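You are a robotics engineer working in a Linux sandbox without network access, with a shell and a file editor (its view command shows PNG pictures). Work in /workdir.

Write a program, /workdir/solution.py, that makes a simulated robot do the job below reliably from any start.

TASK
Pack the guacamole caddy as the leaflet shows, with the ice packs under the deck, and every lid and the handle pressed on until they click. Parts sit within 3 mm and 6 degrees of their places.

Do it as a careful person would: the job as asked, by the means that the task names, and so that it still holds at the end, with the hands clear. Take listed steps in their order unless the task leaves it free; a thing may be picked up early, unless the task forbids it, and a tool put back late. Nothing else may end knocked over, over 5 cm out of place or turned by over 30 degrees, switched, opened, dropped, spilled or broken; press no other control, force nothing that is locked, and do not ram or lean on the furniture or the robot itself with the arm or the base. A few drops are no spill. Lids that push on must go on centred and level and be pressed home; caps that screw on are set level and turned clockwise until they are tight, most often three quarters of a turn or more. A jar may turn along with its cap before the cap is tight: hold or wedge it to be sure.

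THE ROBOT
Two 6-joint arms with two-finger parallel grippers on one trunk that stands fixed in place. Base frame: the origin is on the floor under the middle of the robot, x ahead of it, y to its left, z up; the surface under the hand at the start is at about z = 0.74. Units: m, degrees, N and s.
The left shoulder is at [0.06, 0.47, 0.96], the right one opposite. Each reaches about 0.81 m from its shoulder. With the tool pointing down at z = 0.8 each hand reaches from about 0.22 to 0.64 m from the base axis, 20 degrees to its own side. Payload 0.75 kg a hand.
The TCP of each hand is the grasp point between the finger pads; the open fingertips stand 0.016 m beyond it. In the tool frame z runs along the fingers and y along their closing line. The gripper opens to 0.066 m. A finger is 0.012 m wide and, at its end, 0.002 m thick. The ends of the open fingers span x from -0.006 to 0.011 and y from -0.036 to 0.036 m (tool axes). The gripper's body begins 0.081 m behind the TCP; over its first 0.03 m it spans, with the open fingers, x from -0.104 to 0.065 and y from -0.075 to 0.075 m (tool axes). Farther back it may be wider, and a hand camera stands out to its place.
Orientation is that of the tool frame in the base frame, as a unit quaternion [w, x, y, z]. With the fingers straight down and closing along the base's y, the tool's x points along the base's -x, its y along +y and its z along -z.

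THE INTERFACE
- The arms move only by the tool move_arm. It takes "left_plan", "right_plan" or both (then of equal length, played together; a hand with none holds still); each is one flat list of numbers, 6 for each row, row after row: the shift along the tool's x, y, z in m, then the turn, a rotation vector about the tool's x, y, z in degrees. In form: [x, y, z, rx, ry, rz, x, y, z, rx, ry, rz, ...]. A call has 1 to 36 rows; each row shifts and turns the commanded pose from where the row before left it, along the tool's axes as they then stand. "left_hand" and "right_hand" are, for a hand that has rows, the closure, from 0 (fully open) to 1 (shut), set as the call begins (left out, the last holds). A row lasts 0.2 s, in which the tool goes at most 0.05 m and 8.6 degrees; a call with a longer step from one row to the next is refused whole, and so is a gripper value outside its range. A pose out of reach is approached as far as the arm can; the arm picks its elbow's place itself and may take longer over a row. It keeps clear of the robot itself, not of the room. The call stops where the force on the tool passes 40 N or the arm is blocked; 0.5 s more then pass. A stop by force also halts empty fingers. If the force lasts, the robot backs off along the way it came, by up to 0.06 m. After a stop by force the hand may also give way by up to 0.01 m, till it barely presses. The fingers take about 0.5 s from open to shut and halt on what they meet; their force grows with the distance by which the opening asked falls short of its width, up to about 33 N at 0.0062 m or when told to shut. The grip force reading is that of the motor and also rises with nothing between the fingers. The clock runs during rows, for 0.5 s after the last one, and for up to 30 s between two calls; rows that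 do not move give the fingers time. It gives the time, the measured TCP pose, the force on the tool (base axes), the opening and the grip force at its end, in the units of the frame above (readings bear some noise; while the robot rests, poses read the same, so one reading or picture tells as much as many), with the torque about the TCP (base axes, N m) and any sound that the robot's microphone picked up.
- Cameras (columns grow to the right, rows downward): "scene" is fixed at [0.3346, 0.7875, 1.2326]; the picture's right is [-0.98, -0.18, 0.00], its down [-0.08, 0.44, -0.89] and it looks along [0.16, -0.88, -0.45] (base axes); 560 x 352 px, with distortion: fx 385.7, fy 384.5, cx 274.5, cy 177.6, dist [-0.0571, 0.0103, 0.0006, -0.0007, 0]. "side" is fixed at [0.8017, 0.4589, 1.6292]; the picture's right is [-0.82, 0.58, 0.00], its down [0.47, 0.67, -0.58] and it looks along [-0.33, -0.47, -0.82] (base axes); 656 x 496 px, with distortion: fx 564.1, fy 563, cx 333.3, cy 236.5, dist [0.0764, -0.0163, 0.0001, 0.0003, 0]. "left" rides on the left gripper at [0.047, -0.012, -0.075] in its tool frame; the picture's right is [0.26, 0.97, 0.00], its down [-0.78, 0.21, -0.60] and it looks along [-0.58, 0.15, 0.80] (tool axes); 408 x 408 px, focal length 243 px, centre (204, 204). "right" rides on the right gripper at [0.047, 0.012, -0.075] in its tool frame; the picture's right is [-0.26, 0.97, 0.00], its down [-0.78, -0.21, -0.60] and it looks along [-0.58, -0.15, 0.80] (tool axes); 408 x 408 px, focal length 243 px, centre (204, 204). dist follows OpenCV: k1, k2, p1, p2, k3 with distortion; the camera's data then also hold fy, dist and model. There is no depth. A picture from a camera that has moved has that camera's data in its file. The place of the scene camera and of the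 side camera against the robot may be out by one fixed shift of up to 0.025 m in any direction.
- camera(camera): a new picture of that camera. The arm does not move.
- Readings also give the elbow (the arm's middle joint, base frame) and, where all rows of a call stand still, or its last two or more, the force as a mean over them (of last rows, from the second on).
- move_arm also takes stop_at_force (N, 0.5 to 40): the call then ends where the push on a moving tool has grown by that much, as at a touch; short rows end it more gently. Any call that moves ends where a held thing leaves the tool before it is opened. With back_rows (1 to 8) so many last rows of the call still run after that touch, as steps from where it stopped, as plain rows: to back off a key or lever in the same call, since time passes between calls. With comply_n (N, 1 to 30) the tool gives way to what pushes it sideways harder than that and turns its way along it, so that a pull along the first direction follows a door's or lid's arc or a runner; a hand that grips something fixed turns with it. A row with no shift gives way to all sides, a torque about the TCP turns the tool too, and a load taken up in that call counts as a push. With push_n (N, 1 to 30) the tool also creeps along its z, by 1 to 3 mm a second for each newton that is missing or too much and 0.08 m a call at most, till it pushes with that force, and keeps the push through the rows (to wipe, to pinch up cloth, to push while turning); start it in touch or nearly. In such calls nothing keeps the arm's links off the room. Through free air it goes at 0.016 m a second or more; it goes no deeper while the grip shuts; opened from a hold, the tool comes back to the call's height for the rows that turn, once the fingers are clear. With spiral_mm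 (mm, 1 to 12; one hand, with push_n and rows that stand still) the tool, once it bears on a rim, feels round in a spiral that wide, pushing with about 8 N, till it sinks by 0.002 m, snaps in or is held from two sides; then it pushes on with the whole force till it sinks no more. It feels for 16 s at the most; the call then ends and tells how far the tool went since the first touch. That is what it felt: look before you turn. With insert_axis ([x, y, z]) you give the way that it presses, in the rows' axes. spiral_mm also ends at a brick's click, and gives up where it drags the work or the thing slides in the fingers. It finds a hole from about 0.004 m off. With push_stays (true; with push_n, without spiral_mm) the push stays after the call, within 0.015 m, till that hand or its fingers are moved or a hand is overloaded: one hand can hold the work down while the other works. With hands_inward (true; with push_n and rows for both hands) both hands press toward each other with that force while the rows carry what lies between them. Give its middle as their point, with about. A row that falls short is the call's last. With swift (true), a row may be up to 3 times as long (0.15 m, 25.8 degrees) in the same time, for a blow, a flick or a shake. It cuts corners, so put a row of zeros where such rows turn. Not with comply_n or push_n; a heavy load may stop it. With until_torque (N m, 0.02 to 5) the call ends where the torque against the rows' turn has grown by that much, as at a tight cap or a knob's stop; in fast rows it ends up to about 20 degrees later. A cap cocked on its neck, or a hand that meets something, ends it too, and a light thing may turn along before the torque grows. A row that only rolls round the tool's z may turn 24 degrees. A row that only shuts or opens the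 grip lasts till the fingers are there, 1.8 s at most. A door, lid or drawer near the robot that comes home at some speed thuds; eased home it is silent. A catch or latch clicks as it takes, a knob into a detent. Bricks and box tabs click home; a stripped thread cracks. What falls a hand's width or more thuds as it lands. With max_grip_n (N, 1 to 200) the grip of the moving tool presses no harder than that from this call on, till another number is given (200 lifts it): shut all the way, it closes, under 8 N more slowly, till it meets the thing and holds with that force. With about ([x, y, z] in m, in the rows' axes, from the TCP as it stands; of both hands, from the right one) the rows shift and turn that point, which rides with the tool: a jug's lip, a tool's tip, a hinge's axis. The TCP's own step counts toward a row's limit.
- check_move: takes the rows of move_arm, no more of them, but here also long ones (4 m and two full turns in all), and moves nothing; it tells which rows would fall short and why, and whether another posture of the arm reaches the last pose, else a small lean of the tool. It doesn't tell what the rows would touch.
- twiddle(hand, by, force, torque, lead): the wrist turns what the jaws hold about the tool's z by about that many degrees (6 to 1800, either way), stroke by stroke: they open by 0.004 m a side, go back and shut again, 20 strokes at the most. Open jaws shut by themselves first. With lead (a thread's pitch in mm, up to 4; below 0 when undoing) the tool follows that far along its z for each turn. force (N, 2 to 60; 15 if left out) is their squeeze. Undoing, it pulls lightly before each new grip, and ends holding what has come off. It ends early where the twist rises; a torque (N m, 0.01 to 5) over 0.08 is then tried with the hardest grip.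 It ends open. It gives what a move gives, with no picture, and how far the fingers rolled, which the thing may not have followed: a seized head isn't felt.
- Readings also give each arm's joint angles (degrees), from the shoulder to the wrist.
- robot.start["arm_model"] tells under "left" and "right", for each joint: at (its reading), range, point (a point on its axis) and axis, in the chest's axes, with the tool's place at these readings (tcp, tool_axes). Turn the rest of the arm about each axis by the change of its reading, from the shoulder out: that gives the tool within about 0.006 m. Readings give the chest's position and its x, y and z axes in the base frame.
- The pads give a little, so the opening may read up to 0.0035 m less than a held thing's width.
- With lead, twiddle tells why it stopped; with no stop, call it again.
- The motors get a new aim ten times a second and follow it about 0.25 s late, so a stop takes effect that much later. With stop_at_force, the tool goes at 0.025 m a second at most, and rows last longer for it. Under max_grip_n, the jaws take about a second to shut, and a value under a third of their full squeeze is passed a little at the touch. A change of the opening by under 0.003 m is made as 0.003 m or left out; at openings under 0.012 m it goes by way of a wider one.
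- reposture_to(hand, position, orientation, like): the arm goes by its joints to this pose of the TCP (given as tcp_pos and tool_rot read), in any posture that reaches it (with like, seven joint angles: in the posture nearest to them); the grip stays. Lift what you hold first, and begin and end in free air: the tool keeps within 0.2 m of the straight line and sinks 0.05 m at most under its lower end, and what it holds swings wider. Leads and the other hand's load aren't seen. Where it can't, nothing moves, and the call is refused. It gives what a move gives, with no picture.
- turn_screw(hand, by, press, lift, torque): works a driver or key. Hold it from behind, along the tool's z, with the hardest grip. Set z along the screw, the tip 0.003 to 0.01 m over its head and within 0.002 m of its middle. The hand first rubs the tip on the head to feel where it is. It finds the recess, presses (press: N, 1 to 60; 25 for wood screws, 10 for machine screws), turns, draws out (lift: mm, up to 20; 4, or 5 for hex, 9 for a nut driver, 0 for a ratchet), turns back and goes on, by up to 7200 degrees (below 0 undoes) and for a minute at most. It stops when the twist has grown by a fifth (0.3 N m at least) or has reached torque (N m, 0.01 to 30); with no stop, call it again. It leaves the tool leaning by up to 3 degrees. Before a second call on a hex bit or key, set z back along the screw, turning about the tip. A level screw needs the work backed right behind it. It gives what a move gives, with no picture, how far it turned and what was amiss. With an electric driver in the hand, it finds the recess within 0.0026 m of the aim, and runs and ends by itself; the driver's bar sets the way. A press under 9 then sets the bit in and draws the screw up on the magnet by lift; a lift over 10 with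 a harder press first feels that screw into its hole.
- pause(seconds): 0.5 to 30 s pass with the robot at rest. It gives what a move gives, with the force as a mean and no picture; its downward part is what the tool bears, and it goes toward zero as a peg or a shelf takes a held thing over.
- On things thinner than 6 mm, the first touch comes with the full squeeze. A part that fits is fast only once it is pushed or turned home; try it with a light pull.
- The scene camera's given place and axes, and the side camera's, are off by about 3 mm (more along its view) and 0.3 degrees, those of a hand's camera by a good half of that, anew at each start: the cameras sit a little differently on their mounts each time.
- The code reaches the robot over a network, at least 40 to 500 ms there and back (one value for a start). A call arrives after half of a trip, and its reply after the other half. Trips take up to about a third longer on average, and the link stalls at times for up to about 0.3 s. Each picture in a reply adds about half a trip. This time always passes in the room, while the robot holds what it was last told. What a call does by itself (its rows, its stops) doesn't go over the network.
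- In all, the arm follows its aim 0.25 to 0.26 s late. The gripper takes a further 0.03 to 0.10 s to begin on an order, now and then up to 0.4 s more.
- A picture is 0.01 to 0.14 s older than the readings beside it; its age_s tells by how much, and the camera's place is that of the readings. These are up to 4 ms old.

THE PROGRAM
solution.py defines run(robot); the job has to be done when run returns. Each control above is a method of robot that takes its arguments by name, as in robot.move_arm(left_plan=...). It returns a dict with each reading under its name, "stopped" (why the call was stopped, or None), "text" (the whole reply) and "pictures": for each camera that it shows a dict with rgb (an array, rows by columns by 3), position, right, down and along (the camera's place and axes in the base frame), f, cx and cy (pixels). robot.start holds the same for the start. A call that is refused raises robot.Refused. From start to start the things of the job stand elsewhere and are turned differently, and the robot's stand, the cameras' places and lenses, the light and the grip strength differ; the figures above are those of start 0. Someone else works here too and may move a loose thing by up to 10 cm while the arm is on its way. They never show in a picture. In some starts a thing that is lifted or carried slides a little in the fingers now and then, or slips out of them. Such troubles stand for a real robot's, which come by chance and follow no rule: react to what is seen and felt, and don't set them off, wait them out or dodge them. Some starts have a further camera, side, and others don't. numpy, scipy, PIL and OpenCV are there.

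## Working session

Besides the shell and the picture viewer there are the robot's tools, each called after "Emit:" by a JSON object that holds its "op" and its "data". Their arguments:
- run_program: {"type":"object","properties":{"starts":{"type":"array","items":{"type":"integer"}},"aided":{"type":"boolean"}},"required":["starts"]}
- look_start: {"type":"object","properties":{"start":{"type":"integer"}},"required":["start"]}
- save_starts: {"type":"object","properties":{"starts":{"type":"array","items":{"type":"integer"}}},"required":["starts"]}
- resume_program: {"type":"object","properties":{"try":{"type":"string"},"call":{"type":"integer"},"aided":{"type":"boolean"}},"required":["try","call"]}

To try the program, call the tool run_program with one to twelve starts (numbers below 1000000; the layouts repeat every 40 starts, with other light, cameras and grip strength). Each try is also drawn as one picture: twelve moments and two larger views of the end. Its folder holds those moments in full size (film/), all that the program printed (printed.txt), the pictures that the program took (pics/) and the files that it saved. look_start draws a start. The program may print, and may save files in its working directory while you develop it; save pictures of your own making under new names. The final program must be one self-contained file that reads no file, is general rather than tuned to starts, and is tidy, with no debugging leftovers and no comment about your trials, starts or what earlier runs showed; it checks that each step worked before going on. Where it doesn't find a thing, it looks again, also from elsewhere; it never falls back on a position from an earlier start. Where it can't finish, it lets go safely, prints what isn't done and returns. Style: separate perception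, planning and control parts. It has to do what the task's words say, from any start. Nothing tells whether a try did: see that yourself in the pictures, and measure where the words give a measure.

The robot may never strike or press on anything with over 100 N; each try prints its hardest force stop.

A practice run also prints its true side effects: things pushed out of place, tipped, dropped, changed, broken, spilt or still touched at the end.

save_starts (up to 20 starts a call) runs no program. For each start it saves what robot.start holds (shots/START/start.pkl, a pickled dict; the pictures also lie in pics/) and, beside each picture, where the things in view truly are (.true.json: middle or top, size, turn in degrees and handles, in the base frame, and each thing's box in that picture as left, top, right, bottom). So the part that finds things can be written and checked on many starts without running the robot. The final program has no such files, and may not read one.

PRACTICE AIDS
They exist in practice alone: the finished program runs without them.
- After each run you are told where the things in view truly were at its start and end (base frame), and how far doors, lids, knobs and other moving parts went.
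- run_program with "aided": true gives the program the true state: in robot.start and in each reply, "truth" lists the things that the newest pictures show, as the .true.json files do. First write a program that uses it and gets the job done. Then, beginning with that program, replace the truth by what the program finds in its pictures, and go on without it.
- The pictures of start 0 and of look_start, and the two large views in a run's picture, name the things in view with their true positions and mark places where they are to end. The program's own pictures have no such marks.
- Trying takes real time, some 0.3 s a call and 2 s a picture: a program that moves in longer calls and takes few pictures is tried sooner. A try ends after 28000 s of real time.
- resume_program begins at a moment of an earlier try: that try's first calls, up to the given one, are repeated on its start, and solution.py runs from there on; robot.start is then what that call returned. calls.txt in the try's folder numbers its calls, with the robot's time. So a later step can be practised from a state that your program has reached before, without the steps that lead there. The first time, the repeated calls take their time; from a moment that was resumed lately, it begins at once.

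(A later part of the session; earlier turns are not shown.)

```bash
cd /workdir; cat src/f_arm.py src/z_dev.py
```

```text
# ======================================================================
# Control: one arm
# ======================================================================


class Linkage:
    """Kinematics of an arm. Angles are in degrees: waist, shoulder, elbow, forearm, pitch, roll."""

    USED = [0, 1, 3, 4, 5, 6]

    def __init__(self, model, chest):
        point = np.array(model["point"])
        upper, fore = point[3] - point[1], point[5] - point[3]
        self.shoulder = np.array(chest) + point[1]
        self.upper, self.fore = np.linalg.norm(upper), np.linalg.norm(fore)
        self.hand = np.linalg.norm(model["tcp"] - point[5])
        self.bend = np.degrees(np.arctan2(upper[:2] @ unit(fore[:2]), upper[2])) - model["at"][1]
        self.links = (0 * Z, self.upper * turn(Y, self.bend)[:, 2], 0 * Z, self.fore * Z, 0 * Z, self.hand * Z)
        self.low, self.high = (np.array(model["range"])[self.USED] + [8, -8]).T
        self.low[[2, 4]] = self.bend + 20, 15
        pose = frame(np.array(chest) + model["tcp"], np.array(model["tool_axes"]).T)
        axes = self.forward(self.solve(pose))[1][3:].T
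        self.signs = np.sign((axes * np.array(model["axis"])[self.USED]).sum(1))

    def forward(self, q):
        """The tool's pose, and how it moves for each radian of each joint."""
        rot, place, axes, points = np.eye(3), self.shoulder, [], []
        for axis, angle, link in zip((Z, Y, Y, Z, Y, Z), q, self.links):
            axes.append(rot @ axis)
            points.append(place)
            rot = rot @ turn(axis, angle)
            place = place + rot @ link
        return frame(place, rot), np.hstack([np.cross(axes, place - np.array(points)), axes]).T

    def solve(self, pose):
        """The elbow-up angles for a pose; one that is too far gets a straight arm."""
        x, y, z = pose[:3, 3] - self.hand * pose[:3, 2] - self.shoulder
        span = np.clip(np.sqrt(x * x + y * y + z * z), 0.05, self.upper + self.fore - MM)
        bearing, slope = np.degrees([np.arctan2(y, x), np.arctan2(np.hypot(x, y), z)])
        up, down = (np.degrees(np.arccos((a * a + span * span - b * b) / (2 * a * span)))
                    for a, b in ((self.upper, self.fore), (self.fore, self.upper)))
        wrist = (turn(Z, bearing) @ turn(Y, slope + down)).T @ pose[:3, :3]
        hand = np.arctan2(wrist[1, 2], wrist[0, 2]), np.arccos(np.clip(wrist[2, 2], -1, 1)), \
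            np.arctan2(wrist[2, 1], -wrist[2, 0])
        return np.array([bearing, slope - up - self.bend, up + down + self.bend, *np.degrees(hand)])

    def slack(self, q):
        """How many degrees the angles stay off the ends of their useful range."""
        return np.minimum(q - self.low, self.high - q).min(-1)


class Friction:
    """Learns by how many degrees each joint's aim has to lead it before it moves.

    The unknowns are the error of the pose believed to be commanded (6), each joint's bias (6) and half its
    dead band (6), how the shoulder's bias and band grow as it leans out (2), and the weight carried (1)."""

    STIFFNESS = np.array([135, 240, 320, 30, 120, 8.0])
    SCATTER = np.array([0.07, 0.13, 0.18, 0.11, 0.15, 0.14])
    PIVOT = np.array([0.35, 0, 1.0])

    def __init__(self, linkage):
        self.linkage = linkage
        self.state = np.r_[np.zeros(6), 0, -0.6, 0, 0.1, -0.3, 0, 0.12, 0.8, 0.35, 0.08, 0.13, 0.08, -0.7, 0.5, 0]
        self.cov = np.diag(np.r_[spread(3, 4, 0.6, 0.3), 0.1, 0.4, 0.3, 0.25, 0.3, 0.1,
                                 0.04, 0.3, 0.1, 0.04, 0.05, 0.04, 0.3, 0.3, 0] ** 2)

    def terms(self, q, way):
        pose, motion = self.linkage.forward(q)
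        lean = np.eye(6)[1] * q[1] / 50
        return np.c_[np.degrees(np.linalg.solve(motion, transport(pose[:3, 3] - self.PIVOT))), np.eye(6),
                     np.diag(way), lean, lean * way, np.degrees(motion[2] / self.STIFFNESS)]

    def lead(self, q, way, push=0):
        """The lead for joints that move this way, with a push downward of so many newtons on top."""
        terms = self.terms(q, way)
        return terms @ self.state - push * terms[:, -1]

    def doubt(self, entries, deviations):
        self.cov[entries, entries] += np.square(deviations)

    def weigh(self, newtons):
        """Starts anew on the weight carried, from a guess."""
        self.state[-1], self.cov[-1], self.cov[:, -1] = newtons, 0, 0
        self.doubt(-1, 0.6 * newtons)

    def learn(self, q, way, shortfall, aim):
        """Takes in by how much the joints that moved fell short, and gives the commanded pose, corrected."""
        rows = self.terms(q, way)[way != 0]
        expected = rows @ self.cov @ rows.T + np.diag(self.SCATTER[way != 0] ** 2)
        limit = 2.5 * np.sqrt(np.diag(expected))
        gain = self.cov @ rows.T @ np.linalg.inv(expected)
        self.state += gain @ np.clip(shortfall[way != 0], -limit, limit)
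        self.cov -= gain @ rows @ self.cov
        aim = nudged(aim, -transport(aim[:3, 3] - self.PIVOT) @ self.state[:6])
        self.state[:6] = 0
        return aim


class Arm:
    """Moves one hand to true poses, making up for the errors of its readings and for friction.

    error holds what the pictures tell: joint offsets (6), a twist of the hand (6), a shift of the
    arm's foot (3) and a small twist that is only valid near the present posture (6)."""

    SPREAD = np.r_[np.radians([1.5, 1.5, 1.5, 2, 2, 2.5]), [1.5 * MM] * 3, np.radians([0.4] * 3), [2 * MM] * 3,
                   [0.6 * MM] * 3, np.radians([0.15] * 3)]

    def __init__(self, robot, side):
        self.robot, self.side = robot, side
        self.linkage = Linkage(robot.start["arm_model"][side], robot.start["chest position"])
        self.friction = Friction(self.linkage)
        self.error = np.zeros(len(self.SPREAD))
        self.clicked, self.stopped, self.peer = False, None, None
        self.read(robot.start)
        hand = self.linkage.forward(self.q)[0]
        self.aim = pointing(hand[:3, 3] + 7 * MM * Z, yaw_of(hand @ frame(rot=turn(Y, 180))))
        self.mount = inverse(hand) @ camera_pose(robot.start["pictures"][side])
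        self.lens, self.cast = self.mount, None

    def read(self, reply):
        self.angles = list(reply[self.side + "_joint angles"])
        q = np.array(self.angles)[Linkage.USED] * self.linkage.signs
        pose, motion = self.linkage.forward(q)
        shift = np.radians(motion[:3])
        miss = reply[self.side + "_tcp_pos"] - pose[:3, 3]
        self.q = q + shift.T @ np.linalg.solve(shift @ shift.T + 1e-5 * np.eye(3), miss)
        self.width = reply[self.side + "_gripper_width"]
        self.force = np.array(reply[self.side + "_ft_force"])

    def move(self, rows, **options):
        reply = self.robot.move_arm(**{self.side + "_plan": np.ravel(rows).tolist()}, **options)
        self.read(reply)
        self.peer.read(reply)
        self.stopped = reply["stopped"]
        self.clicked |= any(sound in str(reply.get("heard")) for sound in ("snap", "click"))
        if self.stopped or "out of reach" in reply["text"]:
            self.anchor()
            return False
        return True

    def anchor(self):
        """Commands the pose that the hand is in, after the robot has chosen an aim of its own."""
        self.aim = self.linkage.forward(self.q + self.friction.lead(self.q, np.zeros(6)))[0]
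        self.friction.doubt(np.arange(6), spread(3, 4, 0.6, 0.4))
        quaternion = np.roll(Rotation.from_matrix(self.aim[:3, :3]).as_quat(), 1)
        with suppress(self.robot.Refused):
            self.read(self.robot.reposture_to(hand=self.side, position=self.aim[:3, 3].tolist(),
                                              orientation=quaternion.tolist(), like=self.angles))

    def picture(self):
        picture = self.robot.camera(camera=self.side)["pictures"][self.side]
        self.q = self.linkage.solve(camera_pose(picture) @ inverse(self.mount))
        if self.cast is None:
            self.cast = colour_cast(picture)
        return picture

    def locate(self, q):
        """The true pose at these readings, and how it moves with each entry of error."""
        pose, motion = self.linkage.forward(q + np.degrees(self.error[:6]))
        pose = nudged(pose @ nudged(np.eye(4), self.error[6:12]), self.drift())
        return pose, np.hstack([motion, np.kron(np.eye(2), pose[:3, :3]), np.eye(6)[:, :3], np.eye(6)])

    def drift(self):
        return self.error[15:] + np.r_[self.error[12:15], 0, 0, 0]

    def world(self):
        return self.locate(self.q)[0]

    def joints(self, pose):
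        pose = nudged(pose, -self.drift()) @ inverse(nudged(np.eye(4), self.error[6:12]))
        return self.linkage.solve(pose) - np.degrees(self.error[:6])

    def path(self, start, end, step):
        """Poses from start to end, about step apart: straight, or joint by joint if the wrist would near a limit."""
        first, last = self.joints(start), self.joints(end)
        swing = (last - first)[0] - (last - first)[5]
        rest = rotvec(start[:3, :3].T @ turn(Z, -swing) @ end[:3, :3])
        wrists = [pose[:3, 3] - self.linkage.hand * pose[:3, 2] for pose in (start, end)]
        length = max(np.linalg.norm(end[:3, 3] - start[:3, 3]), 0.3 * np.linalg.norm(gap(end, start)[3:]),
                     0.3 * np.radians(abs(swing)) * (abs(swing) > 90))
        poses = []
        for t in np.linspace(0, 1, int(length / step) + 2)[1:]:
            rot = turn(Z, swing * t) @ start[:3, :3] @ spin(rest * t)
            poses.append(frame(wrists[0] + (wrists[1] - wrists[0]) * t + self.linkage.hand * rot[:, 2], rot))
        least = min(-2, *self.linkage.slack(np.array([first, last])) - 1)
        if self.linkage.slack(np.array([self.joints(pose) for pose in poses])).min() > least:
            return poses
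        count = max(len(poses), int(np.abs(last - first).max() / 6))
        return [self.locate(q)[0] for q in np.linspace(first, last, count + 1)[1:-1]] + [end]

    def send(self, aims):
        """Plays a list of joint aims as rows of move_arm; False if they weren't all reached."""
        rows, aim = [], self.aim
        for q in aims:
            step = gap(self.linkage.forward(q)[0], aim)
            count = int(max(np.linalg.norm(step[:3]) / 0.049, np.degrees(np.linalg.norm(step[3:])) / 8.4)) + 1
            for _ in range(count):
                rows.append(np.r_[step[:3] @ aim[:3, :3], np.degrees(step[3:] @ aim[:3, :3])] / count)
                aim = nudged(aim, step / count)
        self.aim = aim
        return all(self.move(chunk) for chunk in np.array_split(rows, (len(rows) + 35) // 36))

    def drive(self, track, touching=False, push=0):
        """Takes the joints along a track, each aim leading by its friction, and then lets them rest."""
        way, held, ways = np.zeros(6), self.q, []
        for q in track:
            moving = np.abs(q - held) > 0.03
            way, held = np.where(moving, np.sign(q - held), way), np.where(moving, q, held)
            ways.append(way)
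        aims = [q + self.friction.lead(q, w, push) for q, w in zip([self.q, *track], [ways[0], *ways])]
        rest = track[-1] + self.friction.lead(track[-1], way * [0.6, 0.5, 0.5, 1, 1, 1])
        self.friction.doubt(np.arange(6, 12), 0.03 + min(0.002 * np.abs(track[-1] - self.q).max(), 0.1))
        if self.send(aims + [aims[-1], rest]):
            short = self.linkage.forward(self.q)[0][2, 3] - self.linkage.forward(track[-1])[0][2, 3]
            if not (push or touching and short > 1.2 * MM):
                self.aim = self.friction.learn(track[-1], way, track[-1] - self.q, self.aim)

    def follow(self, poses, touching=False, push=0):
        """Goes through the poses, easing into the last."""
        track = [self.joints(pose) for pose in poses]
        last = track[-1] - ([self.q] + track)[-2]
        if np.abs(last).max() > 1.5:
            track[-1:] = [track[-1] - last * share for share in (0.4, 0.1, 0)]
        self.drive(track, touching, push)

    def glide(self, goal, step=0.02):
        self.follow(self.path(self.world(), goal, step))

    def trim(self, goal, focus, size, touching=False, push=0):
        """A short move that brings something of this size, at a point in the tool's frame, to where it is at the goal.

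        As each joint that moves adds an error of its own, only those are used that do more good than harm."""
        pose, motion = self.locate(self.q)
        weigh = transport(pose[:3, :3] @ focus) * np.array([1, 1, 0.5, size, size, size])[:, None]
        effect, wanted = weigh @ np.radians(motion[:, :6]), weigh @ gap(goal, pose)
        noise, options = np.square(0.6 * Friction.SCATTER * effect).sum(0), []
        for used in product((0, 1), repeat=6):
            change = np.linalg.lstsq(effect * used, wanted, rcond=None)[0]
            options.append((np.square(effect @ change - wanted).sum() + noise @ used, change))
        change = min(options, key=lambda option: option[0])[1]
        count = int(distance(goal, pose) / (6 * MM)) + 1
        self.drive([self.q + change * (k + 1) / count for k in range(count)], touching, push)

    def press(self, newtons, point):
        """Pushes straight down through a point of the base frame for a moment, then lets off."""
        pose, motion = self.locate(self.q)
        torque = -(transport(point - pose[:3, 3]) @ motion[:, :6])[2]
        way = np.clip(torque / 0.03, -1, 1)
        aims = [self.q + self.friction.lead(self.q, way) + np.degrees(torque * newtons * share / Friction.STIFFNESS)
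                for share in (0, 0.25, 0.5, 0.75, 1, 1, 1, 0.5)]
        self.send(aims + [self.q + self.friction.lead(self.q, way / 2)])

    def grope(self):
        """Bears straight down on what is held, and feels round for the hole that it is meant for."""
        if self.move(np.zeros((2, 6)), push_n=6, spiral_mm=6, insert_axis=(-self.world()[2, :3]).tolist()):
            self.anchor()
        self.stopped = None

    def jaws(self, opening, squeeze=200):
        closure = float(np.clip(1 - opening / WIDEST, 0, 1))
        self.move(np.zeros(6), max_grip_n=squeeze, **{self.side + "_hand": closure})


# ---------------- dev hooks ----------------
import sys,os,pickle,time,traceback,types,json
np.set_printoptions(linewidth=200,suppress=True,precision=1)
DEV=json.loads('@@DEV@@')
KINDS={'ice':'ice','deck':'deck','guacamole':'tub','cup lid':'lid','cover':'cover','shaker':'shaker','handle':'handle','caddy':'base','red':'red','purple':'purple','cilantro':'green','yellow':'yellow'}
class Log:
    f=None; n=0; t=0; truth={}; pics=0; last=None
def log(*a):
    Log.f.write(' '.join(('%.1f'%x if isinstance(x,(float,np.floating)) else str(x)) for x in a)+'\n'); Log.f.flush()
def mmdeg(s): return np.r_[s[:3]*1000,np.degrees(s[3:])]
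class Spy:
    def __init__(s,r): s.r=r; s.start=r.start; s.Refused=r.Refused
    def __getattr__(s,n):
        def call(**k):
            rep=getattr(s.r,n)(**k); Log.n+=1; Log.t=rep.get('t',Log.t); Log.last=rep
            extra=[l for l in rep['text'].split('\n') if any(w in l.lower() for w in('short','reach','slid','left the'))]
            extra+=[rep['heard']] if 'heard' in rep else []
            if rep['stopped'] or extra: log('   !call',Log.n,n,rep['stopped'],extra)
            return rep
        return call
def overlay(view,bodies,scale=2,gamma=.8):
    im=(255*(np.clip(view.image[...,::-1],0,255)/255.)**gamma).astype(np.uint8)
    e=(view.free>0)&grown(view.free==0,1); im[e]=(0,0,255)
    im=cv2.resize(im,None,fx=scale,fy=scale,interpolation=cv2.INTER_CUBIC)
    for k,(sh,po) in enumerate(bodies):
        if sample(view.free,view.project(carry(po,sh.hull))).mean()<.03: continue
        P,uv,n,c=view.outline(sh,po,bodies[:k]+bodies[k+1:])
        for (u,v),ci in zip(uv,c): cv2.circle(im,(int(((u+.5)*scale-.5)*16),int(((v+.5)*scale-.5)*16)),12,(255,0,255) if ci else (0,255,255),-1,cv2.LINE_AA,4)
    return np.ascontiguousarray(im[::-1,::-1])
class Pk(pickle.Pickler):
    def persistent_id(s,o):
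        if isinstance(o,Spy): return ('robot',0)
        if isinstance(o,View): return ('view',(o.arm.side if hasattr(o,'arm') else o.side,o.focal,tuple(o.centre)))
        if isinstance(o,Shape):
            for k,v in SHAPES.items():
                if v is o: return ('shape',k)
            for k,v in MARKS.items():
                if v is o: return ('mark',k)
        if isinstance(o,type) and globals().get(o.__name__) is o and o.__name__ in OWN: return ('class',o.__name__)
def stub(k):
    v=View.__new__(View); v.side,v.focal,v.centre=k[0],k[1],np.array(k[2]); v.image=np.zeros((408,408,1),np.uint8); return v
def mend(sc):
    if not hasattr(sc,'views'): sc.views={a:stub((a.side,243.,(203.5,203.5))) for a in sc.arms}
    for a,v in sc.views.items(): v.arm,v.q=a,a.q
    for p in sc.parts:
        if 'found' not in p.__dict__: p.found=p.local is not None
        p.size=p.shape.high[1]; p.__dict__.setdefault('missed',False); p.__dict__.setdefault('fumbles',[])
    sc.arms[0].peer,sc.arms[1].peer=sc.arms[::-1]
    for a in sc.arms: a.__dict__.setdefault('clicked',False)
class Un(pickle.Unpickler):
    def persistent_load(s,p): return {'robot':lambda k:s.robot,'none':lambda k:None,'view':stub,'shape':SHAPES.get,'mark':MARKS.get,'class':globals().get}[p[0]](p[1])
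OWN=['Packer','Hands','Planner','Scene','Part','Arm','Linkage','Friction','Ground','Seat','Grip','Grasp','Relay']
def dump(o,name):
    with open(name,'wb') as f: Pk(f).dump(o)
def undump(name,robot):
    with open(name,'rb') as f:
        u=Un(f); u.robot=robot; o=u.load(); mend(o['scene'] if isinstance(o,dict) else o.scene)
        if not isinstance(o,dict):
            o.effort=0
            for k,v in dict(part=None,berth=None,absent=[],tries=0).items(): o.__dict__.setdefault(k,v)
            o.hands.__dict__.setdefault('last',None)
        return o
def show(x):
    if isinstance(x,Part): return x.kind
    if isinstance(x,Arm): return x.side
    if isinstance(x,Grasp): return '%s%s/h%.0f/p%.0f/c%.1f'%(x.arm.side,x.grip.at,x.grip.heading,np.degrees(np.arccos(-x.hold[2,2])),x.cost)
    if isinstance(x,Relay): return show(x.grasp)+'>'+show(x.spot)
    if isinstance(x,Seat): return 'seat%s'%(place_of(x)[:3,3]*1000)
    if isinstance(x,np.ndarray) and x.shape==(4,4): return '%s/az%.0f/p%.0f'%(x[:3,3]*1000,np.degrees(np.arctan2(-x[0,1],x[1,1])),np.degrees(np.arccos(np.clip(abs(x[2,2]),0,1))))
    if isinstance(x,(float,np.floating)): return '%.4g'%x
    if isinstance(x,(int,bool,np.bool_,str)): return str(x)
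    return ''
def trace(cls,name,ind,ret=False):
    f=getattr(cls,name)
    def g(self,*a,**k):
        log(' '*ind+'#%d t%.0f %s'%(Log.n,Log.t,name),*map(show,a))
        try: r=f(self,*a,**k)
        except Trouble as e:
            if not getattr(e,'told',0): e.told=1; log('#%d TROUBLE'%Log.n,e)
            raise
        if ret: log(' '*ind+'-> %s'%name,show(r))
        return r
    setattr(cls,name,g)
def hook():
    for n in('take','insert','set_down','draw','verify','visit','inspect','slide'): trace(Hands,n,0)
    for n in('release','travel','align'): trace(Hands,n,1)
    trace(Hands,'snap',1,True); trace(Planner,'lookout',2,True)
    for n in('fill','fetch_base','put_aside','shift','stage'): trace(Packer,n,0)
    sink0=Hands.sink; watch0=Hands.watch
    def sink(self,goal,mouth):
        m=misfit(self.load,goal); sink0(self,goal,mouth); log(' #%d SINK'%Log.n,self.load.kind,'from',m*1000,'to',misfit(self.load,goal)*1000,'left',above(self.load,goal)*1000)
    def watch(self,carrier,goal):
        d=lambda:'%.2f'%(self.load.doubt(self.scene.between(self.load,carrier))*1000)
        b=d(); watch0(self,carrier,goal); log('   doubt',b,d())
    Hands.sink=sink; Hands.watch=watch
    lev0=Scene.level
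    def level(self,p,c,h):
        s=next(s for s in leaflet(self) if s.kind==p.kind and s.carrier is c and distance(place_of(s),p.world())<.02); rel=inverse(place_of(s))@p.world()
        log('SEATED',p.kind,rel[:3,3]*1000,'tilt',tilt_of(rel),'yaw',wrap(yaw_of(rel),p.period or 1)); lev0(self,p,c,h)
    Scene.level=level
    def moved(name):
        f=getattr(Arm,name)
        def g(self,*a,**k):
            b=self.world(); f(self,*a,**k); w=self.world()
            goal=a[0] if name=='trim' else a[0][-1] if name=='follow' else b
            if name=='trim': e=gap(w@frame(a[1]),goal@frame(a[1]))
            else: e=gap(w,goal)
            log('    #%d %s'%(Log.n,name),show(a[0]) if name in('jaws','press') else '','moved',(w-b)[:3,3]*1000,'err',mmdeg(e),'F',self.force,'w',self.width*1000)
        setattr(Arm,name,g)
    for n in('trim','follow','press','jaws','grope'): moved(n)
    send0=Arm.send
    def send(self,aims):
        q0=self.q; r=send0(self,aims)
        with open('moves.pkl','ab') as f: pickle.dump(dict(n=Log.n,side=self.side,q0=q0,aims=np.array(aims),q=self.q,w=self.width,F=self.force,stopped=self.stopped,target=getattr(Log,'target',None),state=self.friction.state.copy(),held=getattr(Log,'held',None)),f)
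        return r
    Arm.send=send
    drive0=Arm.drive
    def drive(self,track,*a,**k):
        Log.target=track[-1]; drive0(self,track,*a,**k); Log.target=None
    Arm.drive=drive
    att0=Scene.attach
    def attach(self,part,parent):
        att0(self,part,parent); Log.held=next((p.kind for p in self.parts if p.parent in self.arms),None)
    Scene.attach=attach
    rum0=Scene.rummage
    def rummage(self,views,part,point):
        fits.clear(); rum0(self,views,part,point); log('  #%d FALLEN'%Log.n,part.kind,len(views),part.found,part.centre()*1000,'tilt',tilt_of(part.world()),*sorted(fits,key=lambda f:-float(f.split('/')[1]))[:3],[(t['centre'],t['tilt']) for t in Log.last.get('truth') or [] if next((v for n,v in KINDS.items() if n in t['name']),0)==part.kind and np.linalg.norm(t['centre']-part.centre())<.15])
        cv2.imwrite('fall%03d.jpg'%Log.n,np.hstack([(v.refresh(),overlay(v,self.bodies(),1))[1] for v in views]))
    Scene.rummage=rummage
    gr0=Hands.attempt
    def attempt(self,seat,goal):
        Log.groped=0; r=gr0(self,seat,goal)
        if Log.groped: log(' #%d FEEL'%Log.n,self.load.kind,'left',above(self.load,goal())*1000)
        return r
    Hands.attempt=attempt
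    gp0=Arm.grope
    def grope(self): Log.groped=1; gp0(self)
    Arm.grope=grope
    rec0=Scene.recover
    def recover(self,view,part):
        fits.clear(); b=part.world(); rec0(self,view,part); log('     recover',part.kind,*fits,part.seen_in is view,mmdeg(gap(part.world(),b)))
    Scene.recover=recover
    pic0=Arm.picture
    def picture(self):
        p=pic0(self); Log.pics+=1; Log.pic=p
        if Log.pics<=8: Log.sv=getattr(Log,'sv',[])+[dict(side=self.side,pic=p,width=self.width)]
        return p
    Arm.picture=picture
    acc0=Scene.accept; meas0=Scene.measure; fits=[]
    def measure(self,view,part,start=None):
        r=meas0(self,view,part,start)
        if r: fits.append('%s:%d/%.2f'%(part.kind[:3],r.count,r.support))
        return r
    Scene.measure=measure
    study0=Scene.study
    def study(self,view,least):
        if not hasattr(self,'live'): return study0(self,view,least)
        fits.clear(); dump(dict(scene=self,arm=view.arm,pic=Log.pic,truth=Log.last.get('truth')),'look%03d.pkl'%Log.n)
        held=[p for p in self.parts if p.parent in self.arms]; before=[p.local for p in held]
        study0(self,view,least)
        log('   #%d look'%Log.n,view.arm.side,*fits,*['inhand%s'%mmdeg(gap(p.local,b)) for p,b in zip(held,before)])
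        T=Log.last.get('truth')
        if T:
            E={}
            for p in self.parts:
                if p.found and p.seen_in is view:
                    c=carry(p.world(),Z*p.shape.high[2]/2); ts=[t for t in T if next((v for n,v in KINDS.items() if n in t['name']),0)==p.kind]
                    if ts:
                        t=min(ts,key=lambda t:np.linalg.norm(c-t['centre'])); E[p]='%s%s'%(p.kind[:3],np.round((c-t['centre'])*1000).astype(int))+('t%.0f/%d'%(tilt_of(p.world()),t['tilt']) if t['tilt'] or tilt_of(p.world())>1 else '')
            log('      err',*E.values())
        cv2.imwrite('look%03d.jpg'%Log.n,overlay(view,self.bodies()))
    Scene.study=study
    open0=Scene.open_with
    def open_with(self,views):
        pickle.dump(dict(start=self.arms[0].robot.start,pics=Log.sv),open('survey.pkl','wb')); open0(self,views); self.live=1
        log('survey missing',[p.kind for p in self.parts if not p.found])
        cv2.imwrite('survey.jpg',np.vstack([np.hstack([(v.refresh(),overlay(v,self.bodies(),1))[1] for v in views[i:i+4]]) for i in(0,4)]))
    Scene.open_with=open_with
    step0=Packer.step
    def step(self):
        dump(self,'ckpt%03d.pkl'%Log.n); log('== call',Log.n,'t',Log.t,'packed',len(self.packed),'cpu',time.process_time())
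        if len(self.packed)>=DEV.get('until',99): raise SystemExit
        if self.effort>=DEV.get('effort',99): raise SystemExit
        step0(self)
    Packer.step=step
run_plain=run
def run(robot):
    Log.f=open('log.txt','w'); hook(); spy=Spy(robot); t0=time.time()
    try:
        if robot.start.get('t',0)>0:
            t,DEV['ckpt'],more=min(DEV['ckpts'],key=lambda c:abs(c[0]-robot.start['t']))
            Log.n=int(DEV['ckpt'].split('ckpt')[-1][:3]); P=undump(DEV['ckpt'],spy); P.seats=leaflet(P.scene)
            if more: DEV['until']=len(P.packed)+more
            if 'exp' in DEV: exec(open('/workdir/exp/%s.py'%DEV['exp']).read(),dict(globals(),P=P,robot=spy))
            else: P.work(); P.finish()
        else: run_plain(spy)
    except SystemExit: pass
    except Exception:
        tb=traceback.format_exc(); log(tb); print(tb[-400:])
    print('calls',Log.n,'pics',Log.pics,'t',Log.t,'real %.0f cpu %.0f'%(time.time()-t0,time.process_time()))
```

```bash
cd /workdir; cat src/c_vision.py
```

```text
# ======================================================================
# Perception: one picture
# ======================================================================

# Each colour from shade to light, as logarithms of red over green, blue over green and brightness.
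PALETTE = {
    "table": ((0.37, -0.69, 4.2), (0.25, -0.43, 5.0)), "brown": ((0.39, -0.57, 3.7), (0.30, -0.38, 4.45)),
    "black": ((0.20, -0.45, 2.3), (0.25, -0.45, 3.3)), "white": ((0.17, -0.35, 4.2), (0.09, -0.20, 5.3)),
    "teal": ((-0.8, -0.28, 3.2), (-0.48, -0.19, 4.5)), "cream": ((0.26, -0.66, 3.9), (0.20, -0.45, 4.8)),
    "lime": ((-0.19, -1.35, 3.9), (-0.15, -0.70, 4.8)), "green": ((-0.42, -0.98, 3.1), (-0.29, -0.85, 4.0)),
    "avocado": ((0.06, -1.35, 3.7), (0.06, -0.70, 4.7)), "yellow": ((0.38, -1.9, 3.5), (0.31, -1.10, 4.6)),
    "orange": ((0.90, -1.50, 3.4), (0.75, -1.00, 4.1)), "red": ((1.20, -0.65, 3.1), (0.85, -0.40, 4.5)),
    "purple": ((0.58, 0.45, 3.5), (0.26, -0.04, 4.9)),
    "blue": ((-0.25, 0.00, 4.0), (-0.40, 0.06, 5.0), (-0.07, -0.05, 5.2))}
TABLE_HUE = np.array([0.29, -0.53, 4.8])
HUE_SCATTER = np.array([0.05, 0.1, 0.3])
SHAPE_FLAW = 0.25 * MM
DRAWS = np.random.default_rng(0).normal(size=(900, 6))

Fit = namedtuple("Fit", "pose info pull count support")


def merit(fits):
    return sum(np.sqrt(fit.count) * (fit.support - 0.6) for fit in fits if fit)


def camera_pose(picture):
    u, _, v = np.linalg.svd(np.stack([picture["right"], picture["down"], picture["along"]], 1))
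    return frame(picture["position"], u @ v)


def hues(image):
    return np.log(image + 6) @ np.float32([[1, 0, 1 / 3], [-1, -1, 1 / 3], [0, 1, 1 / 3]])


def colour_cast(picture):
    """The camera's tint, from the bare table in the near part of a picture."""
    near = hues(cv2.blur(picture["rgb"][:130].astype(np.float32), (3, 3))).reshape(-1, 3)
    return np.median(near[near[:, 2] > np.percentile(near[:, 2], 25)], 0) - TABLE_HUE


def classify(hue):
    """A map for each colour of the palette: how likely each pixel has it."""
    scaled = np.float32(hue / HUE_SCATTER).reshape(-1, 3).T.copy()

    def odds(shade, light):
        offset, span = scaled - shade[:, None], light - shade
        offset -= span[:, None] * np.clip(span @ offset / (span @ span), 0, 1)
        return 1 / np.square(np.square(4 + np.square(offset).sum(0)))

    tones = [np.float32(tone / HUE_SCATTER) for tone in PALETTE.values()]
    maps = np.array([np.max(list(map(odds, tone, tone[1:])), 0) for tone in tones])
    return dict(zip(PALETTE, (maps / maps.sum(0)).reshape(-1, *hue.shape[:2])))


def sample(image, pixels, border=cv2.BORDER_CONSTANT):
    if pixels.size == 0:
        return np.zeros(pixels.shape[:-1] + image.shape[2:])
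    grid = np.float32(pixels).reshape(-1, pixels.shape[-2], 2)
    return cv2.remap(image, grid, None, cv2.INTER_LINEAR, borderMode=border).reshape(pixels.shape[:-1] + image.shape[2:])


def grown(mask, pixels):
    return cv2.dilate(np.uint8(mask), cv2.getStructuringElement(cv2.MORPH_ELLIPSE, (2 * pixels + 1,) * 2)) > 0


class View:
    """A picture from a hand's camera, with the means to find known shapes in it."""

    def __init__(self, arm, picture):
        self.arm, self.q, self.opening = arm, arm.q, arm.width
        self.focal, self.centre = picture["f"], np.array([picture["cx"], picture["cy"]]) - 0.5
        self.image = cv2.GaussianBlur(picture["rgb"].astype(np.float32), (0, 0), 0.7)
        self.chance = classify(hues(cv2.GaussianBlur(self.image, (0, 0), 0.7)) - arm.cast)
        self.pose = self.free = None
        self.refresh()

    def refresh(self):
        self.pose = self.arm.locate(self.q)[0] @ self.arm.lens
        self.free = np.float32(~grown(self.fingers(self.arm.lens, FINGER, CARRIAGE), 5))
        self.free[:2] = self.free[-2:] = self.free[:, :2] = self.free[:, -2:] = 0

    def project(self, points, camera=None):
        local = carry(inverse(self.pose if camera is None else camera), points)
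        return local[..., :2] / np.maximum(local[..., 2:], 3 * MM) * self.focal + self.centre

    def ground(self, height):
        """For each pixel, the point at this height that it shows."""
        pixels = np.stack(np.indices(self.free.shape)[::-1], -1)
        rays = (pixels - self.centre) / self.focal @ self.pose[:3, :2].T + self.pose[:3, 2]
        return self.pose[:3, 3] + rays * (height - self.pose[2, 3]) / np.minimum(rays[..., 2:], -1e-3)

    def stencil(self, bodies, camera=None):
        """The pixels within the hull of any of these sets of points."""
        mask = np.zeros(self.image.shape[:2], np.uint8)
        for points in bodies:
            corners = np.int32(np.round(np.clip(self.project(points, camera), -4000, 4000) * 8))
            cv2.fillConvexPoly(mask, cv2.convexHull(corners), 1, shift=3)
        return mask > 0

    def fingers(self, lens, *bodies):
        return self.stencil([jaw(body, self.opening, side) for body in bodies for side in SIDES], lens)

    def silhouette(self, shape, pose):
        return self.stencil([carry(pose, loft.points) for loft in shape.lofts if not loft.hollow])

    def match(self, mark, pose, reach, swing, hidden):
        """Slides a shape by up to reach and turns it by up to swing degrees, to where its colour lies.

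        Gives the pose, the share of it that is in sight, and by how much the colour stands out there."""
        known = self.free * ~hidden
        evidence = (2 * self.chance[mark.colour] - 1) * known
        size = (mark.high - mark.low).max()
        while True:
            middle = carry(pose, mark.middle)
            ticks = np.linspace(-0.9, 0.9, 30) * size
            eye = self.pose[:3, 3]
            across = unit(np.cross(Z, middle - eye))
            plane = middle + ticks[:, None, None] * across + ticks[:, None] * np.cross(across, Z)
            below = plane + unit(plane - eye) * size
            inside = mark.blocks(carry(inverse(pose), eye), carry(inverse(pose), below.reshape(-1, 3))).reshape(30, 30)
            ring = grown(inside, 2) & ~inside
            if inside.sum() < 4:
                return pose, 0, 0
            points = np.r_[plane[inside], plane[ring]]
            weights = np.r_[np.full(inside.sum(), 1 / inside.sum()), np.full(ring.sum(), -0.5 / ring.sum())]
            shifts = np.linspace(-reach, reach, 9)
            shifts = (shifts[:, None, None] * X + shifts[:, None] * Y).reshape(-1, 1, 3)
            yaws = np.linspace(-swing, swing, 1 + 2 * int(np.ceil(max(swing / 15, min(swing, 3)))))
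            trials = np.array([(points - middle) @ turn(Z, yaw).T + middle + shifts for yaw in yaws])
            pixels = self.project(trials)
            scores = sample(evidence, pixels) @ weights - 0.02 * np.linalg.norm(shifts[:, 0], axis=1) / size
            best = np.unravel_index(scores.argmax(), scores.shape)
            pose = frame(shifts[best[1], 0]) @ swung(pose, middle, yaws[best[0]])
            reach, swing = reach / 3, min(swing / 2, 12)
            if reach < 1.5 * MM:
                break
        seen, found = (sample(image, pixels[best]) for image in (known, evidence))
        inner, outer = (found[pick].sum() / max(seen[pick].sum(), 1) for pick in (weights > 0, weights < 0))
        return pose, seen[weights > 0].mean(), min(inner, -outer)

    def outline(self, shape, pose, blockers):
        """Points about four pixels apart on the edges that should show: place, pixel, outward normal, colour."""
        start, end, left, right, crease = shape.lines
        eye = carry(inverse(pose), self.pose[:3, 3])
        front_left, front_right = (((eye - start) * normal).sum(1) > 0 for normal in (left, right))
        rim = front_left != front_right
        lines = np.flatnonzero(rim | crease & front_left & front_right)
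        lengths = np.linalg.norm(unit(start[lines] - eye) - unit(end[lines] - eye), axis=1) * self.focal * 1.15
        total = np.cumsum(lengths)
        marks = np.arange(2, total[-1], 4)
        on = np.searchsorted(total, marks)
        lines, back = lines[on], (total[on] - marks) / lengths[on]
        points = carry(pose, end[lines] + (start - end)[lines] * back[:, None])
        pixels = self.project(points)
        shown = sample(self.free, pixels) > 0.99
        for other, place in [(shape, pose), *blockers]:
            into = inverse(place)
            shown[shown] = ~other.blocks(carry(into, self.pose[:3, 3]), carry(into, points[shown]))
        points, pixels, lines = points[shown], pixels[shown], lines[shown]
        along, outward = (self.project(points + 1e-4 * unit(way[lines]) @ pose[:3, :3].T) - pixels
                          for way in (end - start, left + right * rim[:, None]))
        normals = unit(along[:, ::-1] * [1, -1])
        normals *= np.where((normals * outward).sum(1) < 0, -1, 1)[:, None]
        return points, pixels, normals, np.where(rim[lines], shape.colours[lines], "")

    def edges(self, pixels, normals, colours, reach):
        """Offsets across each point of an outline, half a pixel apart, and how well each serves as its edge."""
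        steps = np.arange(-reach - 2.5, reach + 2.6, 0.5)
        line = pixels[:, None] + normals[:, None] * steps[:, None]
        aside = normals[:, None, ::-1] * [1.2, -1.2]
        profile = sum(sample(self.image, line + k * aside, cv2.BORDER_REPLICATE) for k in (-1, 0, 1)) / 3
        slope, level = (profile[:, 6:-2] - profile[:, 2:-6]) / 2, (profile[:, 6:-2] + profile[:, 2:-6]) / 2
        shading = (slope * unit(level)).sum(-1)
        strength = np.hypot(shading, 2.5 * np.linalg.norm(slope - shading[..., None] * unit(level), axis=-1))
        before, peak, after = strength[:, :-2], strength[:, 1:-1], strength[:, 2:]
        offsets = steps[5:-5] + np.clip(0.25 * (before - after) / np.minimum(before - 2 * peak + after, -1e-6), -.5, .5)
        contrast = peak / (np.linalg.norm(level[:, 1:-1], axis=-1) + 30)
        scores = contrast ** 3 / (contrast ** 2 + 0.02 ** 2) / (contrast + 0.06) * ((peak >= before) & (peak > after))
        scores *= sample(self.free, line[:, 5:-5])
        # A top face is lighter than the wall below it, and a pale part is lighter than what lies behind.
        scores[np.isin(colours, ("", "cream", "white"))[:, None] & (shading[:, 1:-1] > 0)] *= 0.3
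        for colour in set(colours) & set(PALETTE) - {"cream"}:
            chance = sample(self.chance[colour], line[colours == colour])
            inner, outer = chance[:, 1:-9], chance[:, 9:-1]
            scores[colours == colour] *= (0.2 + 0.8 * inner) * (1 - 0.6 * outer)
        return offsets, scores

    def leverage(self, points, pixels, normals, origin):
        """By how many pixels points of an outline move along their normals for a step of their part."""
        depth = (points - self.pose[:3, 3]) @ self.pose[:3, 2]
        local = np.c_[normals * self.focal, -((pixels - self.centre) * normals).sum(1)] / depth[:, None]
        pull = local @ self.pose[:3, :3].T
        return np.c_[pull, np.cross(points - origin, pull)]

    def promise(self, shape, pose, blockers):
        """What a picture from here would tell of a shape's pose, as an inverse covariance."""
        lever = self.leverage(*self.outline(shape, pose, blockers)[:3], pose[:3, 3])
        return lever.T @ lever * min(1 / 5, 40 / len(lever)) if len(lever) > 25 else np.zeros((6, 6))

    def fit(self, shape, expected, cov, start, blockers, least=3):
        """Draws a shape from start onto the picture's edges, held back by its expected pose. None if out of sight."""
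        step, reach = gap(start, expected), None
        for _ in range(6):
            pose, first = nudged(expected, step), step
            points, pixels, normals, colours = self.outline(shape, pose, blockers)
            if len(points) < 12:
                return None
            lever, rim = self.leverage(points, pixels, normals, pose[:3, 3]), np.float32(colours != "")
            reach = reach or round(float(np.clip(3 * play(lever, cov), least, 24)))
            offsets, scores = self.edges(pixels, normals, colours, reach)
            if reach > 3:
                step, reach = best_step(step, cov, lever, scores, reach), max(reach // 4, 3)
                continue
            flaws = SHAPE_FLAW * np.linalg.norm(lever[:, :3], axis=1, keepdims=True)
            step, info, pull, shares = fine_step(step, cov, lever, rim, flaws, offsets, scores)
            if np.abs(lever @ (step - first)).max() < 1.2:
                break
        support, surprise = np.average(shares, weights=0.4 + 0.6 * rim), step @ np.linalg.solve(cov, step)
        return Fit(nudged(expected, step), info, pull, len(points), support - max(surprise - 15, 0) / 100)


def play(lever, cov):
    """By how many pixels an outline may be off."""
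    return np.sqrt(((lever @ cov) * lever).sum(1).mean())


def best_step(first, cov, lever, scores, reach):
    """Of many steps drawn ever more closely round the best so far, the one that brings most points onto edges."""
    draws = DRAWS @ np.linalg.cholesky(cov).T * reach / 3 / play(lever, cov)
    rows, weight = np.arange(len(lever)), min(1 / 5, 40 / len(lever))
    steps = first + draws
    for shrink in (0.35, 0.15, 0):
        width = max(reach / 3 * (shrink + 0.08), 0.9)
        blur = np.exp(-0.5 * (np.arange(-20, 21) / 2 / width) ** 2)
        table = np.log(np.minimum(cv2.filter2D(scores, -1, blur[None], borderType=cv2.BORDER_CONSTANT), 1) + 0.06)
        columns = np.clip(np.rint(2 * (reach + (steps - first) @ lever.T)), 0, 4 * reach).astype(int)
        merit = weight * table[rows, columns].sum(1) - 0.5 * (steps * np.linalg.solve(cov, steps.T).T).sum(1)
        leaders = steps[np.argsort(-merit)[:6]]
        steps = np.resize(leaders, draws.shape) + shrink * draws
    return leaders[0]


def fine_step(first, cov, lever, rim, flaws, offsets, scores):
    """Least squares onto the nearest edges: the step, what they tell of it, and how well each point is borne out."""
    step, swell = first, 0
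    for width in np.geomspace(1.5, 0.7, 6):
        miss = offsets - (lever @ (step - first))[:, None]
        shares = scores * np.exp(-0.5 * ((miss - swell * rim[:, None]) / np.hypot(width, flaws)) ** 2)
        shares /= shares.sum(1, keepdims=True) + 0.035
        trust = min(1 / 5, 40 / len(lever)) ** 0.5 / np.hypot(min(width, 1), flaws)
        rows = np.c_[lever, rim] * trust
        info, pull = (rows.T * shares.sum(1)) @ rows, rows.T @ (shares * miss * trust).sum(1)
        # Blur lets a whole outline look a little wider or narrower: that is solved for and set aside.
        link, firmness, widening = info[:6, 6], info[6, 6] + 1 / 0.4 ** 2, pull[6]
        info, pull = info[:6, :6] - np.outer(link, link) / firmness, pull[:6] - link * widening / firmness
        change = cov @ np.linalg.solve(np.eye(6) + info @ cov, pull + info @ step) - step
        step, swell, pull = step + change, (widening - link @ change) / firmness, pull - info @ change
    return step, info, pull, shares.sum(1)


def fit_lens(views):
    """Where the camera really sits on its hand: shifts it till the open fingertips lie on what stays dark."""
    view, lens = views[0], views[0].arm.mount
    bright = np.sqrt(np.minimum(np.max([v.image.mean(-1) for v in views], 0), 110 * np.exp(view.arm.cast[2])))
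    points, normals = [], []
    for side in SIDES:
        corners = jaw(FINGER, view.opening, side)
        pixels = view.project(corners, lens)
        hull = cv2.convexHull(np.float32(pixels), returnPoints=False)[:, 0]
        for a, b in zip(hull, np.roll(hull, -1)):
            tip, other = min(a, b), max(a, b)
            if tip < 4:
                shares = np.linspace(0.1, 0.9, 6) if other < 4 else np.linspace(0.02, 0.4, 14)
                points.extend(corners[tip] + (corners[other] - corners[tip]) * shares[:, None])
                normals.extend([unit(pixels[b] - pixels[a])[::-1] * [1, -1]] * len(shares))

    def contrast(trial, width):
        across = view.project(points, trial)[:, None] + np.array(normals)[:, None] * np.linspace(-1, 1, 8)[:, None] * width
        return sample(bright, across).sum(0) @ np.repeat([-1, 1], 4)

    for size, width in ((2, 10), (2, 8), (1, 5), (1, 4), (0.5, 3), (0.25, 3), (0.25, 3)):
        trials = [frame(np.multiply(shift, size * MM)) @ lens for shift in product((-1, 0, 1), repeat=3)]
        lens = max(trials, key=lambda trial: contrast(trial, width))
    return lens


class Ground:
    """The table from above, pieced together from pictures: where the board lies, and where it is bare."""

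    CELL, CORNER = 4 * MM, np.array([0.1, -1.0, TABLE])
    GRID = CORNER + CELL * np.moveaxis(np.mgrid[:260, :500, :1], 0, -1)[:, :, 0]

    def __init__(self, views, bodies):
        for view in views:
            view.refresh()
        seen, brown, table, bare = sum(self.layers(view, bodies) for view in views)
        self.bare = cv2.blur(np.float32(bare / (seen + 0.1)), (5, 5)) > 0.5
        votes, results = np.float32((brown - table) / (seen + 0.5)), []
        for yaw in np.arange(-8, 8.1, 0.5):
            local = (self.GRID[:131, :251] - self.GRID[65, 125]) @ turn(Z, yaw)
            inside = np.float32((np.abs(local) < SHAPES["board"].high).all(-1))
            _, score, _, (column, row) = cv2.minMaxLoc(cv2.matchTemplate(votes, inside, cv2.TM_CCORR))
            results.append((score, *self.GRID[row + 65, column + 125], yaw))
        self.board = flat(*max(results)[1:])
        cov = np.diag(spread(8, 0.1, 0.02, 1) ** 2)
        fits = [fit for view in views if (fit := view.fit(SHAPES["board"], self.board, cov, self.board, bodies))]
        info = sum(fit.info * fit.support ** 4 for fit in fits) + np.linalg.inv(cov)
        pull = sum(fit.info @ gap(fit.pose, self.board) * fit.support ** 4 for fit in fits)
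        self.board = nudged(self.board, np.linalg.solve(info, pull + np.zeros(6)))

    def layers(self, view, bodies):
        """Maps of what a picture shows at all, of board, of table, and of where there is nothing but the kit."""
        brown, table, cream = (view.chance[colour] for colour in ("brown", "table", "cream"))
        kit = grown(view.stencil([carry(pose, shape.points) for shape, pose in bodies]), 2)
        return np.array([sample(view.free * layer, view.project(self.GRID))
                         for layer in (1, brown, table, np.maximum(brown + table + cream, kit))])

    def beyond(self, points):
        """How far points lie outside the board's edges, along its two axes."""
        return np.abs(carry(inverse(self.board), points)[..., :2]) - SHAPES["board"].high[:2]

    def cells(self, points):
        return (points - self.CORNER)[..., 1::-1] / self.CELL

    def clearance(self, bodies):
        """A map of how far each place on the table is from the board, from these bodies and from all that isn't bare."""
        free = np.uint8(grown(self.bare, 4) & (self.beyond(self.GRID).max(-1) > 0))
        for shape, pose in bodies:
            cv2.fillConvexPoly(free, cv2.convexHull(np.int32(np.round(self.cells(carry(pose, shape.points))))), 0)
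        return cv2.distanceTransform(free, cv2.DIST_L2, 5) * self.CELL


class Volume:
    """The room round a point, in cells: which are taken, and where several pictures show a part's colours."""

    CELL, COUNT = 4 * MM, np.array([90, 90, 45])

    def __init__(self, views, part, point, bodies, ground):
        self.part, self.corner = part, np.r_[point[:2] - self.CELL * self.COUNT[:2] / 2, TABLE - 2 * self.CELL]
        cells = self.corner + self.CELL * np.indices(self.COUNT).reshape(3, -1).T
        room = rooms(cells, bodies)
        self.taken = np.minimum(room, rooms(cells, [ground])) < -0.5 * MM
        colours = {part.shape.colour, part.colour}
        alike = [body for body in bodies if body[0].colour in colours]
        self.votes = sum(self.vote(view, colours, cells, room < self.CELL / 2, alike) for view in views) / len(views)
        self.painted = np.any([loft.distance(part.shape.core) < 0 for loft in part.shape.lofts if loft.colour in colours], 0)

    @staticmethod
    def vote(view, colours, cells, solid, alike):
        """For each cell: 1 if a picture shows the colours there, -2 if it shows others, 0 if it can't tell."""
        votes = (3 * sum(view.chance[colour] for colour in colours) - 2) * view.free
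        for shape, pose in alike:
            votes[grown(view.silhouette(shape, pose), 2) & (votes > 0)] = 0
        pixels, depth = view.project(cells), np.float32(carry(inverse(view.pose), cells)[:, 2])
        spots = tuple(np.clip(pixels[:, ::-1] // 4, 0, np.array(votes.shape) // 4).astype(int).T)
        nearest = np.ones(np.array(votes.shape) // 4 + 1, np.float32)
        np.minimum.at(nearest, (spots[0][solid], spots[1][solid]), depth[solid])
        shown = depth < cv2.erode(nearest, np.ones((2, 2)))[spots] + 12 * MM
        return sample(votes, pixels.reshape(-1, 100, 2)).ravel() * shown

    def score(self, places, rots):
        """How well the part agrees with the pictures and keeps out of other things, with its middle at these places."""
        shape = self.part.shape
        points = (shape.core - shape.middle) @ np.swapaxes(rots, -1, -2) + (places - self.corner)[..., None, :]
        index = np.ravel_multi_index(np.moveaxis(np.int32(points / self.CELL + 0.5), -1, 0), self.COUNT, "clip")
        return self.votes[index[..., self.painted]].mean(-1) - 4 * self.taken[index].mean(-1)

    def rate(self, pose):
        return self.score(carry(pose, self.part.shape.middle), pose[:3, :3])

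    def appeal(self, places, rots):
        """The score, with a liking for lying low and not upside down."""
        return self.score(places, rots) - 3 * places[..., 2] - (rots[..., 2, 2] < -0.25)

    def guesses(self):
        """The best few unlike poses that a crowd of random ones climbs to."""
        shape, random = self.part.shape, np.random.default_rng(0)
        odds = np.float64(np.maximum(self.votes, 0)) ** 3 * ~self.taken + 1e-12
        rots = Rotation.random(20000, random).as_matrix()
        cells = np.unravel_index(random.choice(len(odds), len(rots), p=odds / odds.sum()), self.COUNT)
        marks = random.choice(shape.core[self.painted], len(rots)) - shape.middle
        places = self.corner + self.CELL * np.transpose(cells) - (rots @ marks[..., None])[..., 0]
        best = np.argsort(-self.appeal(places, rots))[:200]
        places, rots, size = places[best], rots[best], (shape.high - shape.low).max()
        for step in np.geomspace(10 * MM, 1.5 * MM, 20):
            steps = random.normal(size=(25, 6)) * np.linspace(0, step, 25)[:, None]
            places = places + steps[:, None, :3]
            rots = Rotation.from_rotvec(steps[:, 3:] * 4 / size).as_matrix()[:, None] @ rots
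            appeals = self.appeal(places, rots)
            places, rots = (each[appeals.argmax(0), np.arange(len(best))] for each in (places, rots))
        kept = []
        for index in np.argsort(-appeals.max(0)):
            pose = frame(places[index], rots[index]) @ frame(-shape.middle)
            if not any(self.part.resembles(pose, other) for other in kept):
                kept.append(pose)
        return kept[:8]
```

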